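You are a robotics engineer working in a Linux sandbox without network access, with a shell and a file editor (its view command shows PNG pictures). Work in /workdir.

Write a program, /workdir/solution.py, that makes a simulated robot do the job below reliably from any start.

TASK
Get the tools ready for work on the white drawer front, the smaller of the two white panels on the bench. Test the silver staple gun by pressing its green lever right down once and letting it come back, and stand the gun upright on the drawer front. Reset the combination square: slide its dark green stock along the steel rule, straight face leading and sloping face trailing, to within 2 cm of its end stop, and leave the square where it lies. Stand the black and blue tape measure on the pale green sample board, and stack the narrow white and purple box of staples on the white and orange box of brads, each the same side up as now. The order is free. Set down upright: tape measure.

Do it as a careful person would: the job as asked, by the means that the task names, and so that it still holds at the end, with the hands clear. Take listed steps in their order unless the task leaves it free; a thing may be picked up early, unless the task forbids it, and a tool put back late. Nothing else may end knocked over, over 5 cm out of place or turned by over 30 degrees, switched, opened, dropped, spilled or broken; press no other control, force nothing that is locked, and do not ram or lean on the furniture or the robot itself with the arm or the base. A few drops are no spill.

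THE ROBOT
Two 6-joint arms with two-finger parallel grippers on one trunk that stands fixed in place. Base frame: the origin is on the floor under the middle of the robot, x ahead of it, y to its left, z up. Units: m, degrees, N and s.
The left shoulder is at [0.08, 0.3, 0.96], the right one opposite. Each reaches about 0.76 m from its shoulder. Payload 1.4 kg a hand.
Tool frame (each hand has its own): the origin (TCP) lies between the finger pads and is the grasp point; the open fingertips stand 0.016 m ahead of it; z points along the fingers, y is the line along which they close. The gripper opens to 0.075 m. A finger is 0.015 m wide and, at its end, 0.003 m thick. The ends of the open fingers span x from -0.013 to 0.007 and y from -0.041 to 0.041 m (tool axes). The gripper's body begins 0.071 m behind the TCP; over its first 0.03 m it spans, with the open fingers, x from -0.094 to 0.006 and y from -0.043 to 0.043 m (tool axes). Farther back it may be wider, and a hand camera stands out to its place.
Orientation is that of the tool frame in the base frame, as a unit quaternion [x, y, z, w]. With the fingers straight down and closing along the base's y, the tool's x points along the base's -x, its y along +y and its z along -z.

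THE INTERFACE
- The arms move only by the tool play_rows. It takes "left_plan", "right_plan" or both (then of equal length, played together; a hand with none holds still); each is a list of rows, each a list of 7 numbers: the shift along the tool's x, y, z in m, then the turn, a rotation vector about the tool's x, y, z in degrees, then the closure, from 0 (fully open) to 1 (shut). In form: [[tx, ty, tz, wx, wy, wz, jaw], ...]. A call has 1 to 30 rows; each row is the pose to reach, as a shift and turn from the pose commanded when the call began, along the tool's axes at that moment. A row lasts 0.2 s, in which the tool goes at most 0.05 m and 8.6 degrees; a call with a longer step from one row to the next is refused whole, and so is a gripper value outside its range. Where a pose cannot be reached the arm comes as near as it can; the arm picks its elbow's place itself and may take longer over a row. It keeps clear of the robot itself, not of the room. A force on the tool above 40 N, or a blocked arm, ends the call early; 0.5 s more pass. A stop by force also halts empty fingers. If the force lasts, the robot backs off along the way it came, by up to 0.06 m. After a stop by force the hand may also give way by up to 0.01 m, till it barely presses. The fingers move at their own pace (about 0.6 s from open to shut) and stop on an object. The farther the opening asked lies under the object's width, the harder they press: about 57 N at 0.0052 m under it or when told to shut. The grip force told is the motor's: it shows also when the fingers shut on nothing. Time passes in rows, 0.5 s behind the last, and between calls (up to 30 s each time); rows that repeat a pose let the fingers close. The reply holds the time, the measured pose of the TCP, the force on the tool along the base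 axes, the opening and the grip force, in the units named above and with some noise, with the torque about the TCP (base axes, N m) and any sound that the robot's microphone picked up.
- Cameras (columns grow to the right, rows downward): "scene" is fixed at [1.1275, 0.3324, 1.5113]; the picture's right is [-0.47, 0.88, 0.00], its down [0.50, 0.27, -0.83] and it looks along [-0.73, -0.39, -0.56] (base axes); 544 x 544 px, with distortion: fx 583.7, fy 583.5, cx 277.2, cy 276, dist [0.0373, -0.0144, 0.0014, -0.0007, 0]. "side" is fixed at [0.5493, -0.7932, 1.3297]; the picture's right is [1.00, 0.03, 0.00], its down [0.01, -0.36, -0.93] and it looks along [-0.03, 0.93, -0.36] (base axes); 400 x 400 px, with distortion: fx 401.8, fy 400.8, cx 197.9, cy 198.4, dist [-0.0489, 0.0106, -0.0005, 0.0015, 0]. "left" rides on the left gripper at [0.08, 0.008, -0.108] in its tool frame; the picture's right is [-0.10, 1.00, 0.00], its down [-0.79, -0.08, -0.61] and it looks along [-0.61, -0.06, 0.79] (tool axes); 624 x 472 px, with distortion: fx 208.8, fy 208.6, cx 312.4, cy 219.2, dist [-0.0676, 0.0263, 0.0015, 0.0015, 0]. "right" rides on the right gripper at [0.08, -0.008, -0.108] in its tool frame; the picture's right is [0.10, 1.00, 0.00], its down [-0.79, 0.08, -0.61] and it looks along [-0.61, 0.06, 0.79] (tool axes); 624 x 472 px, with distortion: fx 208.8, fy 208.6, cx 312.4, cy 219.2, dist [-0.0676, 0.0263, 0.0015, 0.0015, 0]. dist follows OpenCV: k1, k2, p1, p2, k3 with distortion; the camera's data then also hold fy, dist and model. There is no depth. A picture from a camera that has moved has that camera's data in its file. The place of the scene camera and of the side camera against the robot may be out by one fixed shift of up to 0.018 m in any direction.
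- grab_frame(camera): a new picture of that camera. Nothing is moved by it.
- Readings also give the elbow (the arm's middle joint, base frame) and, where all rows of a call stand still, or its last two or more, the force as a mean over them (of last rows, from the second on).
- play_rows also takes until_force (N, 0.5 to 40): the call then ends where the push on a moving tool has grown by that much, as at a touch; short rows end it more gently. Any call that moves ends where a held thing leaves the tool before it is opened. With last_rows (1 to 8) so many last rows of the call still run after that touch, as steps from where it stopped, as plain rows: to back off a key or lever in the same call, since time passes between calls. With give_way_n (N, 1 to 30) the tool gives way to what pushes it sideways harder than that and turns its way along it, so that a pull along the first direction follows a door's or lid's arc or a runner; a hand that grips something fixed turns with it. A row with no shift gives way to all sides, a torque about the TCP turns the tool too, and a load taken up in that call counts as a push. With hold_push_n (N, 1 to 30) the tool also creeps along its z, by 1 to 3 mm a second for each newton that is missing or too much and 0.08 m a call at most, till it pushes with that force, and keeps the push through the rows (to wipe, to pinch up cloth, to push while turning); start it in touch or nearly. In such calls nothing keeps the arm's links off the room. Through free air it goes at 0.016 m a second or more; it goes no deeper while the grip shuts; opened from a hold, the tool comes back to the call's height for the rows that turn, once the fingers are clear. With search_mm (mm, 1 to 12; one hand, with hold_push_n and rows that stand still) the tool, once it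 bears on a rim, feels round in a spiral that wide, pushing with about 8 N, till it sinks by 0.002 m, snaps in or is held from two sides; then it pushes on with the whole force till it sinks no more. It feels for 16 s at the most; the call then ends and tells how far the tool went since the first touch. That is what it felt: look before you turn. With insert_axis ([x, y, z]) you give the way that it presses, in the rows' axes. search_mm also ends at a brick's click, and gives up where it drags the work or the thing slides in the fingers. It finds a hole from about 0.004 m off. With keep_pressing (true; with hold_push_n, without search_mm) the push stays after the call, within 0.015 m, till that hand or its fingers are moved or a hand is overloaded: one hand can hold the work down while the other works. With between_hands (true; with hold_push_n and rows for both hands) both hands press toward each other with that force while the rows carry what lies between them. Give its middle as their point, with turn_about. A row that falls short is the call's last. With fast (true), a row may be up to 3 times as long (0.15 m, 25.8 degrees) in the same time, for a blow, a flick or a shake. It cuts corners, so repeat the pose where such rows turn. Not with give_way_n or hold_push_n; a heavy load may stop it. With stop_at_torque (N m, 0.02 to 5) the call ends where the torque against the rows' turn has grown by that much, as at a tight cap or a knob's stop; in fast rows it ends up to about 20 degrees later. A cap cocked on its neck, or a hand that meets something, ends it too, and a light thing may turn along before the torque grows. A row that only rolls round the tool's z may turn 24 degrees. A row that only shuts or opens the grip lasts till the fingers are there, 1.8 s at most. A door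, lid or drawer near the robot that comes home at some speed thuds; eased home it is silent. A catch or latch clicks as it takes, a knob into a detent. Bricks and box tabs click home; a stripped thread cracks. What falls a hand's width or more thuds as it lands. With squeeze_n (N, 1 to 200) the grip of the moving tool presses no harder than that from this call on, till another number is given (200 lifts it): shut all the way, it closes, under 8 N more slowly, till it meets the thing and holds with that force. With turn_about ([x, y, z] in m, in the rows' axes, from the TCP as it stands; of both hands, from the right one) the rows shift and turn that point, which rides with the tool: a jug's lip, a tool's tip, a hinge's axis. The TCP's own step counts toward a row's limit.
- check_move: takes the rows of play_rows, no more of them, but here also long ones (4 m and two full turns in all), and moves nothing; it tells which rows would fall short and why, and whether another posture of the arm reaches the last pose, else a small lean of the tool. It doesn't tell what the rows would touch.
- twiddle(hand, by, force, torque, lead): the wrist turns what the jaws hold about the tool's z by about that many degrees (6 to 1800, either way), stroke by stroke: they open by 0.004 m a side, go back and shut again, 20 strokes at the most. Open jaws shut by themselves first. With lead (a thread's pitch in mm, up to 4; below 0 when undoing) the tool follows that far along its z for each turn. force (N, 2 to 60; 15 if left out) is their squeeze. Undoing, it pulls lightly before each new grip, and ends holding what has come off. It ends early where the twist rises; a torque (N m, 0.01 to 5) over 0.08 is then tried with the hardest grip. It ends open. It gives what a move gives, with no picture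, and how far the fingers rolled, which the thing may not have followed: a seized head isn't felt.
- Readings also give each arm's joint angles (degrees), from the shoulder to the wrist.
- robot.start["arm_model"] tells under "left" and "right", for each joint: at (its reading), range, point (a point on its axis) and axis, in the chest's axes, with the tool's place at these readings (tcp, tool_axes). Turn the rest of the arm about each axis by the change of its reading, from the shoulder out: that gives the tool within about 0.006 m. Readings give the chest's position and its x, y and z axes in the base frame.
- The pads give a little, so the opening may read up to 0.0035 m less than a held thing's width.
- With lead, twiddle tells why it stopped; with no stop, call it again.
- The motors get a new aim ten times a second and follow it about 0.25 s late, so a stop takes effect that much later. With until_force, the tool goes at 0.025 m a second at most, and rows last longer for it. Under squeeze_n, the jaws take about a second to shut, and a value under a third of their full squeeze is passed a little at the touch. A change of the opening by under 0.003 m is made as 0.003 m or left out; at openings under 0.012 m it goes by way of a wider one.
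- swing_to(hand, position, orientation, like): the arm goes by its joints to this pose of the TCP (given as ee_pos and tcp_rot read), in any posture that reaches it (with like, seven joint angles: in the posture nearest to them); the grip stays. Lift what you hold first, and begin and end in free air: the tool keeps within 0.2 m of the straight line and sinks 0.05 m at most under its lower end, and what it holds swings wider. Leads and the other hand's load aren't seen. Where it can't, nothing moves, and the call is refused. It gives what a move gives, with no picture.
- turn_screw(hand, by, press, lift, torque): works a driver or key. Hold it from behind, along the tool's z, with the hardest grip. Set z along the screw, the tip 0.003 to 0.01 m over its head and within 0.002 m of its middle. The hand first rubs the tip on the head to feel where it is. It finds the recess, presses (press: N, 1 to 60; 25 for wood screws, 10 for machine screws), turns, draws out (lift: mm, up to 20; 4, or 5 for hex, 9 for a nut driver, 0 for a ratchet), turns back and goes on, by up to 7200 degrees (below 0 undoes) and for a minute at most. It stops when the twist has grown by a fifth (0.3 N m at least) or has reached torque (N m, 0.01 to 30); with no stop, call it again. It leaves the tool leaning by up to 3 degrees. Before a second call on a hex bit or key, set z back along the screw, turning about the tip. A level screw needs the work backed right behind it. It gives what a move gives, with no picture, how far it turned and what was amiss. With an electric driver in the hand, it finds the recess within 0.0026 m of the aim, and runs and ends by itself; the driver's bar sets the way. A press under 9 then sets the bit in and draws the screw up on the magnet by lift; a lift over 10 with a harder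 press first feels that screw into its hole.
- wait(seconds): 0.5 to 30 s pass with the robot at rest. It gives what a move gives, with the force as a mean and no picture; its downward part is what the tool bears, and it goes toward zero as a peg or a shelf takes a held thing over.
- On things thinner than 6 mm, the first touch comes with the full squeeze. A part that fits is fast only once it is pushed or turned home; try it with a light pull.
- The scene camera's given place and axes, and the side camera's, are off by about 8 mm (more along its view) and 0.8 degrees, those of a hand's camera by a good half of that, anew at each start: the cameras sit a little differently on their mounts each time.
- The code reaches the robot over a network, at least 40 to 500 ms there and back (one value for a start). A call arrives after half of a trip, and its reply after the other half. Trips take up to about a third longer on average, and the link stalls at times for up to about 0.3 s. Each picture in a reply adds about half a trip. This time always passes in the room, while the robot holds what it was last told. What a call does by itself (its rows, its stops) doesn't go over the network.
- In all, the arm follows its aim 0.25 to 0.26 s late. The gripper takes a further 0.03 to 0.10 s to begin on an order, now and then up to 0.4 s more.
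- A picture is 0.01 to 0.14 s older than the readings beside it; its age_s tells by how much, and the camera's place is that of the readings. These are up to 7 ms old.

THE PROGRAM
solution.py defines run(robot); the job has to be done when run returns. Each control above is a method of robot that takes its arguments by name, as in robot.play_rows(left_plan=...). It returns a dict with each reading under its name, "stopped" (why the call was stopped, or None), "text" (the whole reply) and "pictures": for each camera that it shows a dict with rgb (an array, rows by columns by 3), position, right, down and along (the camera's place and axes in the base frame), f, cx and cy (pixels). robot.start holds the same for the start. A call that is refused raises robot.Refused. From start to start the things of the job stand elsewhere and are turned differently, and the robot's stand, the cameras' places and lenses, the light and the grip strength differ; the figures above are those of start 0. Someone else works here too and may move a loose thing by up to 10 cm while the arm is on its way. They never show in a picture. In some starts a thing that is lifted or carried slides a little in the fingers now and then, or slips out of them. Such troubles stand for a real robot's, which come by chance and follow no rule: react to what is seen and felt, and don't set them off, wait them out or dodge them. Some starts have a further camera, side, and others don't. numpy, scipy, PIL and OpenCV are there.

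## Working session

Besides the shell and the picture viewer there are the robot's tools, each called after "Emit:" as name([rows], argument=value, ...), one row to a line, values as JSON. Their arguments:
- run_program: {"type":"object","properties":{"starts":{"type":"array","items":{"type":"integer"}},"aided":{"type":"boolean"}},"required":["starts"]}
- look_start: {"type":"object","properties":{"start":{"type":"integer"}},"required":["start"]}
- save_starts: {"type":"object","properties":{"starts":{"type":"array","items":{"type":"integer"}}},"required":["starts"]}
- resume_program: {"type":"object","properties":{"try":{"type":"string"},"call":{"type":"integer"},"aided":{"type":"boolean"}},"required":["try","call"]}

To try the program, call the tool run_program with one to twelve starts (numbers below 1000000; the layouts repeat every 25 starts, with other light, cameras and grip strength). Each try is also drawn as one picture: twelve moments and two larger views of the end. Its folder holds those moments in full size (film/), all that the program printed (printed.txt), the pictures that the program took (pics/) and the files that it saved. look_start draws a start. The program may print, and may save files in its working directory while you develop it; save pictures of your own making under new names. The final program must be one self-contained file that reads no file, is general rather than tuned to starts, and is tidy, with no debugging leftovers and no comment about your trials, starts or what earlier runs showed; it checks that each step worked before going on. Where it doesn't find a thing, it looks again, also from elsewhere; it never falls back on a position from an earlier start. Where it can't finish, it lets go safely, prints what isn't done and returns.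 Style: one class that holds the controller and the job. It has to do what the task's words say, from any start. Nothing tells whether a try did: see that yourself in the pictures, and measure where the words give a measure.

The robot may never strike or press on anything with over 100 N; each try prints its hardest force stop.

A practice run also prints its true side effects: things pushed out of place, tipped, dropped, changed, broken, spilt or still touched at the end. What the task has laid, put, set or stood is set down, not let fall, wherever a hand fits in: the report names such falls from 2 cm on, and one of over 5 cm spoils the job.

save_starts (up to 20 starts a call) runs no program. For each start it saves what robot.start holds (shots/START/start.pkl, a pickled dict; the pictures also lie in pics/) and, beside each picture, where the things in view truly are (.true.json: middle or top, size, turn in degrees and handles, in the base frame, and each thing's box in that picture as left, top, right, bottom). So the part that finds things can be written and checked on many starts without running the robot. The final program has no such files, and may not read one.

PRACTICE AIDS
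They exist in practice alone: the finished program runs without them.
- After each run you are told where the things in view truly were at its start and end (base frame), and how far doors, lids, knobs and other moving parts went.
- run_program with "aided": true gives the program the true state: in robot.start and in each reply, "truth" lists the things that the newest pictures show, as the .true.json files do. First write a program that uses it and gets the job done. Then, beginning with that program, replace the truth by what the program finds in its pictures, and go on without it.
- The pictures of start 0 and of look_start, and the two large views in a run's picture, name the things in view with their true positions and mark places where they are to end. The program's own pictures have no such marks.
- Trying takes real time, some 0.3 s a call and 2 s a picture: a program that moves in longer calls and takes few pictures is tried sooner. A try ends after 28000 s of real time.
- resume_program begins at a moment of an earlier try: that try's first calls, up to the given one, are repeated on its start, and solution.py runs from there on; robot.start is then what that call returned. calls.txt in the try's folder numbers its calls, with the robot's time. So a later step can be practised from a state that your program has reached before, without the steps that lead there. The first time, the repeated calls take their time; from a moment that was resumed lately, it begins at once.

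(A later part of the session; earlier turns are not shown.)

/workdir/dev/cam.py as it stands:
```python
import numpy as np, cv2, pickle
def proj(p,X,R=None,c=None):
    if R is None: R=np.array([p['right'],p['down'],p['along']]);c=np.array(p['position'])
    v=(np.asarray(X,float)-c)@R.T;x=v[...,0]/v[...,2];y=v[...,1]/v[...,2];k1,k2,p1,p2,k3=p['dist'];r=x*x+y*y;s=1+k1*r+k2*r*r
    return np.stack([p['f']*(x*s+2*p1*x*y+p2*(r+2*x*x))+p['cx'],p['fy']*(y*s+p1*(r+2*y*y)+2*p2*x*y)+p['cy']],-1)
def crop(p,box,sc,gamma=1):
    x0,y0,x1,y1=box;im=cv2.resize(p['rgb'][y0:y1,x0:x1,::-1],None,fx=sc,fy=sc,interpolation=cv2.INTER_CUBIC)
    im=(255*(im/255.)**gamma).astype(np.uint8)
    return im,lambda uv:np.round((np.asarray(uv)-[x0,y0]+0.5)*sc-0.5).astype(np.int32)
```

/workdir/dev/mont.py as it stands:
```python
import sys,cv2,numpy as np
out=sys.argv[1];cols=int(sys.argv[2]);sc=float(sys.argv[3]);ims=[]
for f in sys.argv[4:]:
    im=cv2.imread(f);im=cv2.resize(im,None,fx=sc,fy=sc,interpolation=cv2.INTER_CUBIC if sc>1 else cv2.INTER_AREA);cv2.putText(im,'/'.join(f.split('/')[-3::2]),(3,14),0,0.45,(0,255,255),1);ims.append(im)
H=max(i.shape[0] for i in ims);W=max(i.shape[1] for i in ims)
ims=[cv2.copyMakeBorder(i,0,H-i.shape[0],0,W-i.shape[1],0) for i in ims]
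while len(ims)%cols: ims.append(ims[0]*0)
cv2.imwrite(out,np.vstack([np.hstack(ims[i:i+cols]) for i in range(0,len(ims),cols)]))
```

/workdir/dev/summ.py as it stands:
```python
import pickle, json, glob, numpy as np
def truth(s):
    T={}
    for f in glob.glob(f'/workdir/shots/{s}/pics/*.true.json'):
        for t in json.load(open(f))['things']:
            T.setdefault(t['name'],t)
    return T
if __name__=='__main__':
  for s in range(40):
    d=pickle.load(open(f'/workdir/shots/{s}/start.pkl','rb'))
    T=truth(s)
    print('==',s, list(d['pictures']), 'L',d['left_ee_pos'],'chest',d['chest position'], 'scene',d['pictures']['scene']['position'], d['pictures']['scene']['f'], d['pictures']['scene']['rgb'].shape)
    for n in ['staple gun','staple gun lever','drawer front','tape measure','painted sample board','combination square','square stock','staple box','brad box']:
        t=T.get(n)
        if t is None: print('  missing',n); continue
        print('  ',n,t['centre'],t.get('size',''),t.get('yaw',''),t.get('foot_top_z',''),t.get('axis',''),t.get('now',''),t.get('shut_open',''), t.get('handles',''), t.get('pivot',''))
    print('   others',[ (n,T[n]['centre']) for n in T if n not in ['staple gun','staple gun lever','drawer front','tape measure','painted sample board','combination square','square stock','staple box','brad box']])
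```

View /workdir/view/m.png

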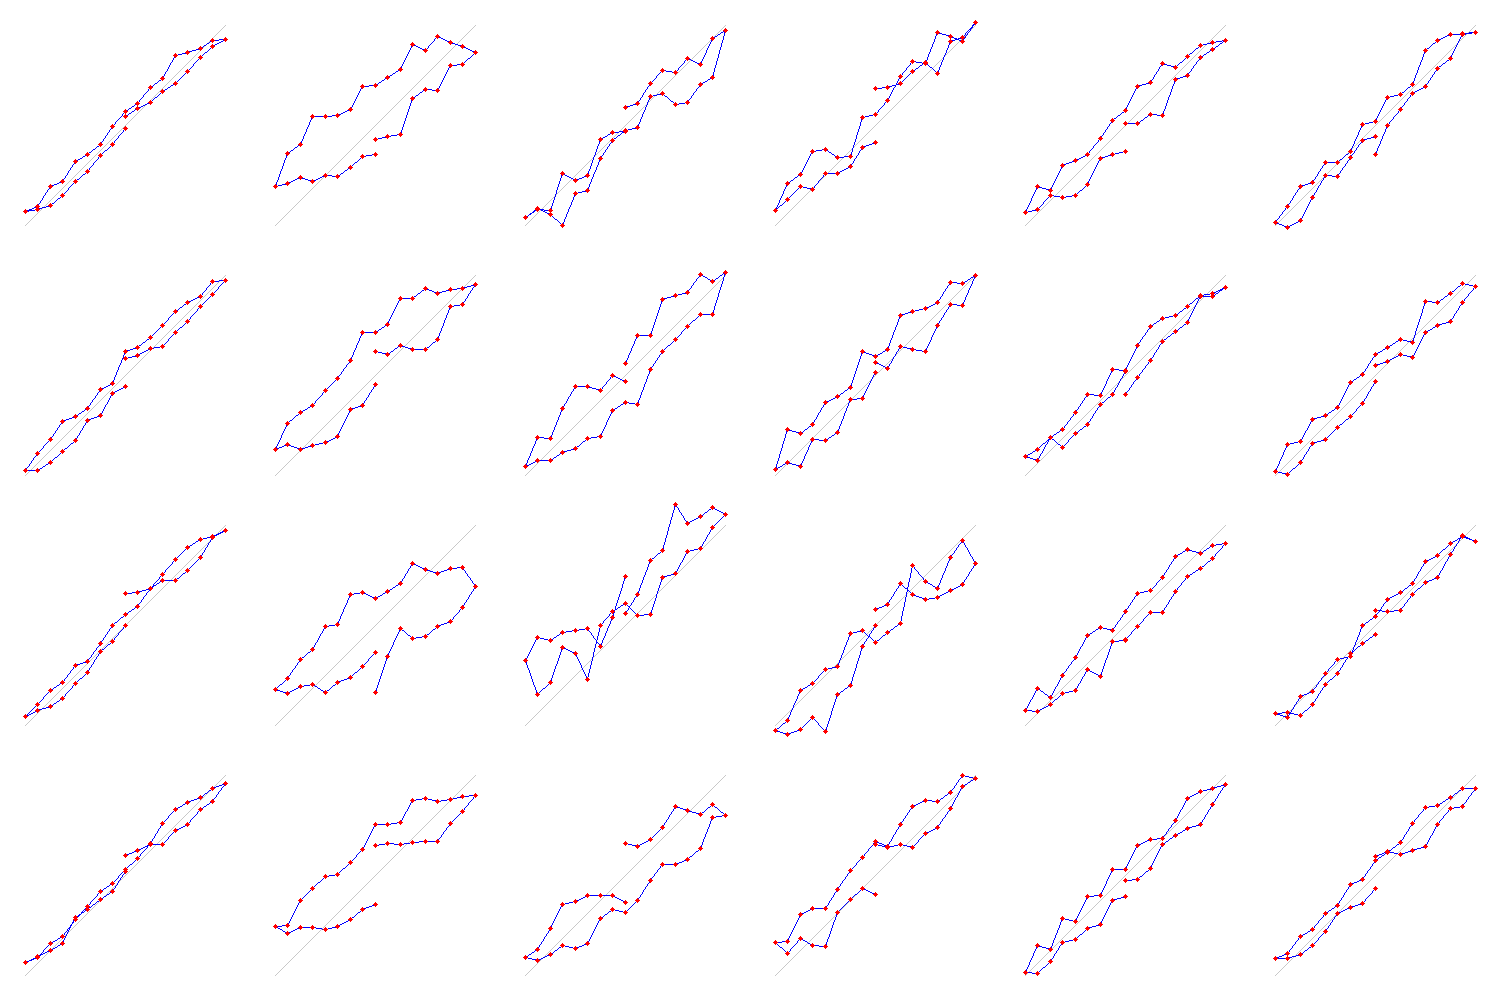

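```bash
cd /workdir; cat dev/geo.py | head -80; sed -n 1,60p dev/geo2.py; python dev/mont.py view/m.png 5 0.6 $(for s in 1 2 3 4 5 6 7 8 9 10 11 13 14 15 16 17 18 19 20 21; do echo shots/$s/pics/000_right.png; done)
```

```text
from cam import *
from base import *
from summ import truth
from scipy.optimize import least_squares
from scipy.ndimage import map_coordinates
import json
def rect(t,z,inset=0):
    l,w=t['size'][0]/2-inset,t['size'][1]/2-inset
    c=np.array([[l,w,0],[-l,w,0],[-l,-w,0],[l,-w,0]])@rz(t['yaw']).T+[t['centre'][0],t['centre'][1],z]
    return c
def corners(t): return np.vstack([rect(t,t['foot_top_z'][0]),rect(t,t['foot_top_z'][1])])
def fitcam(s,cam):
    d=pickle.load(open(f'/workdir/shots/{s}/start.pkl','rb'));p=d['pictures'][cam]
    T=[t for t in json.load(open(f'/workdir/shots/{s}/pics/000_{cam}.true.json'))['things'] if 'box' in t and 'size' in t and t['name'] in ('staple gun','drawer front','tape measure','painted sample board','combination square','staple box','brad box')]
    R0=np.array([p['right'],p['down'],p['along']]);c0=p['position']
    def cam_(x): return R0@Ro.from_rotvec(x[3:]).as_matrix().T,c0+x[:3]
    def res(x):
        r=[]
        for t in T:
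            u=proj(p,corners(t),*cam_(x));r+=list(np.r_[u.min(0),u.max(0)]-t['box'])
        return np.r_[r,x[:3]/0.05,x[3:]/0.05]
    o=least_squares(res,np.zeros(6),loss='soft_l1')
    return p,cam_(o.x),o.x,o.fun
if __name__=='__main__':
    for s in range(6):
        p,C,x,r=fitcam(s,'scene');print(s,np.round(x[:3]*1000,1),np.round(np.degrees(x[3:]),2),np.round(r[:-6],1))
from geo import *
def edgefit(p,R,c,segs,K=(10,6,4,3,3)):
    img=np.log(cv2.GaussianBlur(p['rgb'].astype(np.float32),(0,0),0.8)+10)
    X=[];T=[];I=[];W=[]
    for a,b,inn,w in segs:
        n=max(3,int(np.linalg.norm(b-a)/0.006))
        for t in (np.arange(n)+.5)/n: X.append(a+(b-a)*t);T.append(b-a);I.append(inn);W.append(w)
    X,T,I,W=map(np.array,(X,T,I,W))
    for k in K:
        u=proj(p,X,R,c);t=proj(p,X+T*1e-3,R,c)-u;n=np.stack([t[:,1],-t[:,0]],1);n/=np.linalg.norm(n,axis=1)[:,None]
        n*=np.sign(((proj(p,X+(I-X)*1e-3,R,c)-u)*n).sum(1))[:,None]
        s=np.arange(-k-1,k+1.01,0.25);g=(u[:,None]+n[:,None]*s[None,:,None]).astype(np.float32)
        v=(cv2.remap(img,g[...,0],g[...,1],cv2.INTER_CUBIC,borderMode=cv2.BORDER_REPLICATE)*W[:,None]).sum(-1)
        d=v[:,8:]-v[:,:-8];j=d.argmax(1);ok=d.max(1)>0.06;off=s[4:-4][j];tg=u+n*off[:,None]
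        cam=lambda x:(R@Ro.from_rotvec(x[3:]).as_matrix().T,c+x[:3])
        o=least_squares(lambda x:np.r_[((proj(p,X,*cam(x))-tg)*n).sum(1)[ok],x[:3]/0.05,x[3:]/0.1],np.zeros(6),loss='cauchy',f_scale=k/5)
        R,c=cam(o.x)
    return R,c,np.median(abs(o.fun))
def prismsegs(t,c,w,top_only=False):
    lo,hi=rect(t,t['foot_top_z'][0]),rect(t,t['foot_top_z'][1]);m=np.array(t['centre']);S=[]
    for i in range(4):
        a,b=hi[i],hi[(i+1)%4];nr=(a+b)/2-m;nr[2]=0
        if (c-a)@nr>0:
            if not top_only:S.append((lo[i],lo[(i+1)%4],m,w))
        else:S.append((a,b,m,w))
    return S
def cams(s,cam):
    d=pickle.load(open(f'/workdir/shots/{s}/start.pkl','rb'));p=d['pictures'][cam];T=truth(s)
    R0=np.array([p['right'],p['down'],p['along']]);c0=p['position']
    wh=np.array([-1,0,1.])
    segs=prismsegs(T['drawer front'],c0,wh)+prismsegs(T['combination square'],c0,wh)
    for nm,w in (('staple box',np.array([0,0,.6])),('brad box',np.array([0,0,.6]))): segs+=prismsegs(T[nm],c0,w,True)
    b=rect(T['painted sample board'],0.892,0.010)
    segs+=[(b[i],b[(i+1)%4],b.mean(0),np.array([-1,1.,0])) for i in range(4)]
    bx={t['name']:t['box'] for t in json.load(open(f'/workdir/shots/{s}/pics/000_{cam}.true.json'))['things'] if 'box' in t}
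    du=[]
    for nm in ('painted sample board','combination square','staple box','brad box'):
        if nm in bx:
            u=proj(p,corners(T[nm]));du.append((np.array(bx[nm]).reshape(2,2)-[u.min(0),u.max(0)]).mean(0))
    du=np.median(du,0)/p['f'];R0=Ro.from_rotvec([-du[1],du[0],0]).as_matrix()@R0
    return p,T,*edgefit(p,R0,c0,segs)
def rectify(p,R,c,o,a,b,na,nb,res=0.00025):
    i,j=np.meshgrid(np.arange(na),np.arange(nb));X=o+i[...,None]*res*np.array(a)+j[...,None]*res*np.array(b)
    u=proj(p,X,R,c).astype(np.float32);return cv2.remap(p['rgb'],u[...,0],u[...,1],cv2.INTER_CUBIC)
if __name__=='__main__':
    out={}
    for s in range(40):
        p,T,R,c,r=cams(s,'scene');out[s]=(R,c,r);R0=np.array([p['right'],p['down'],p['along']])
        print(s,np.round((c-p['position'])*1000,1),np.round(Ro.from_matrix(R.T@R0).as_rotvec(degrees=True),2),round(r,2))
    pickle.dump(out,open('scenecams.pkl','wb'))
```

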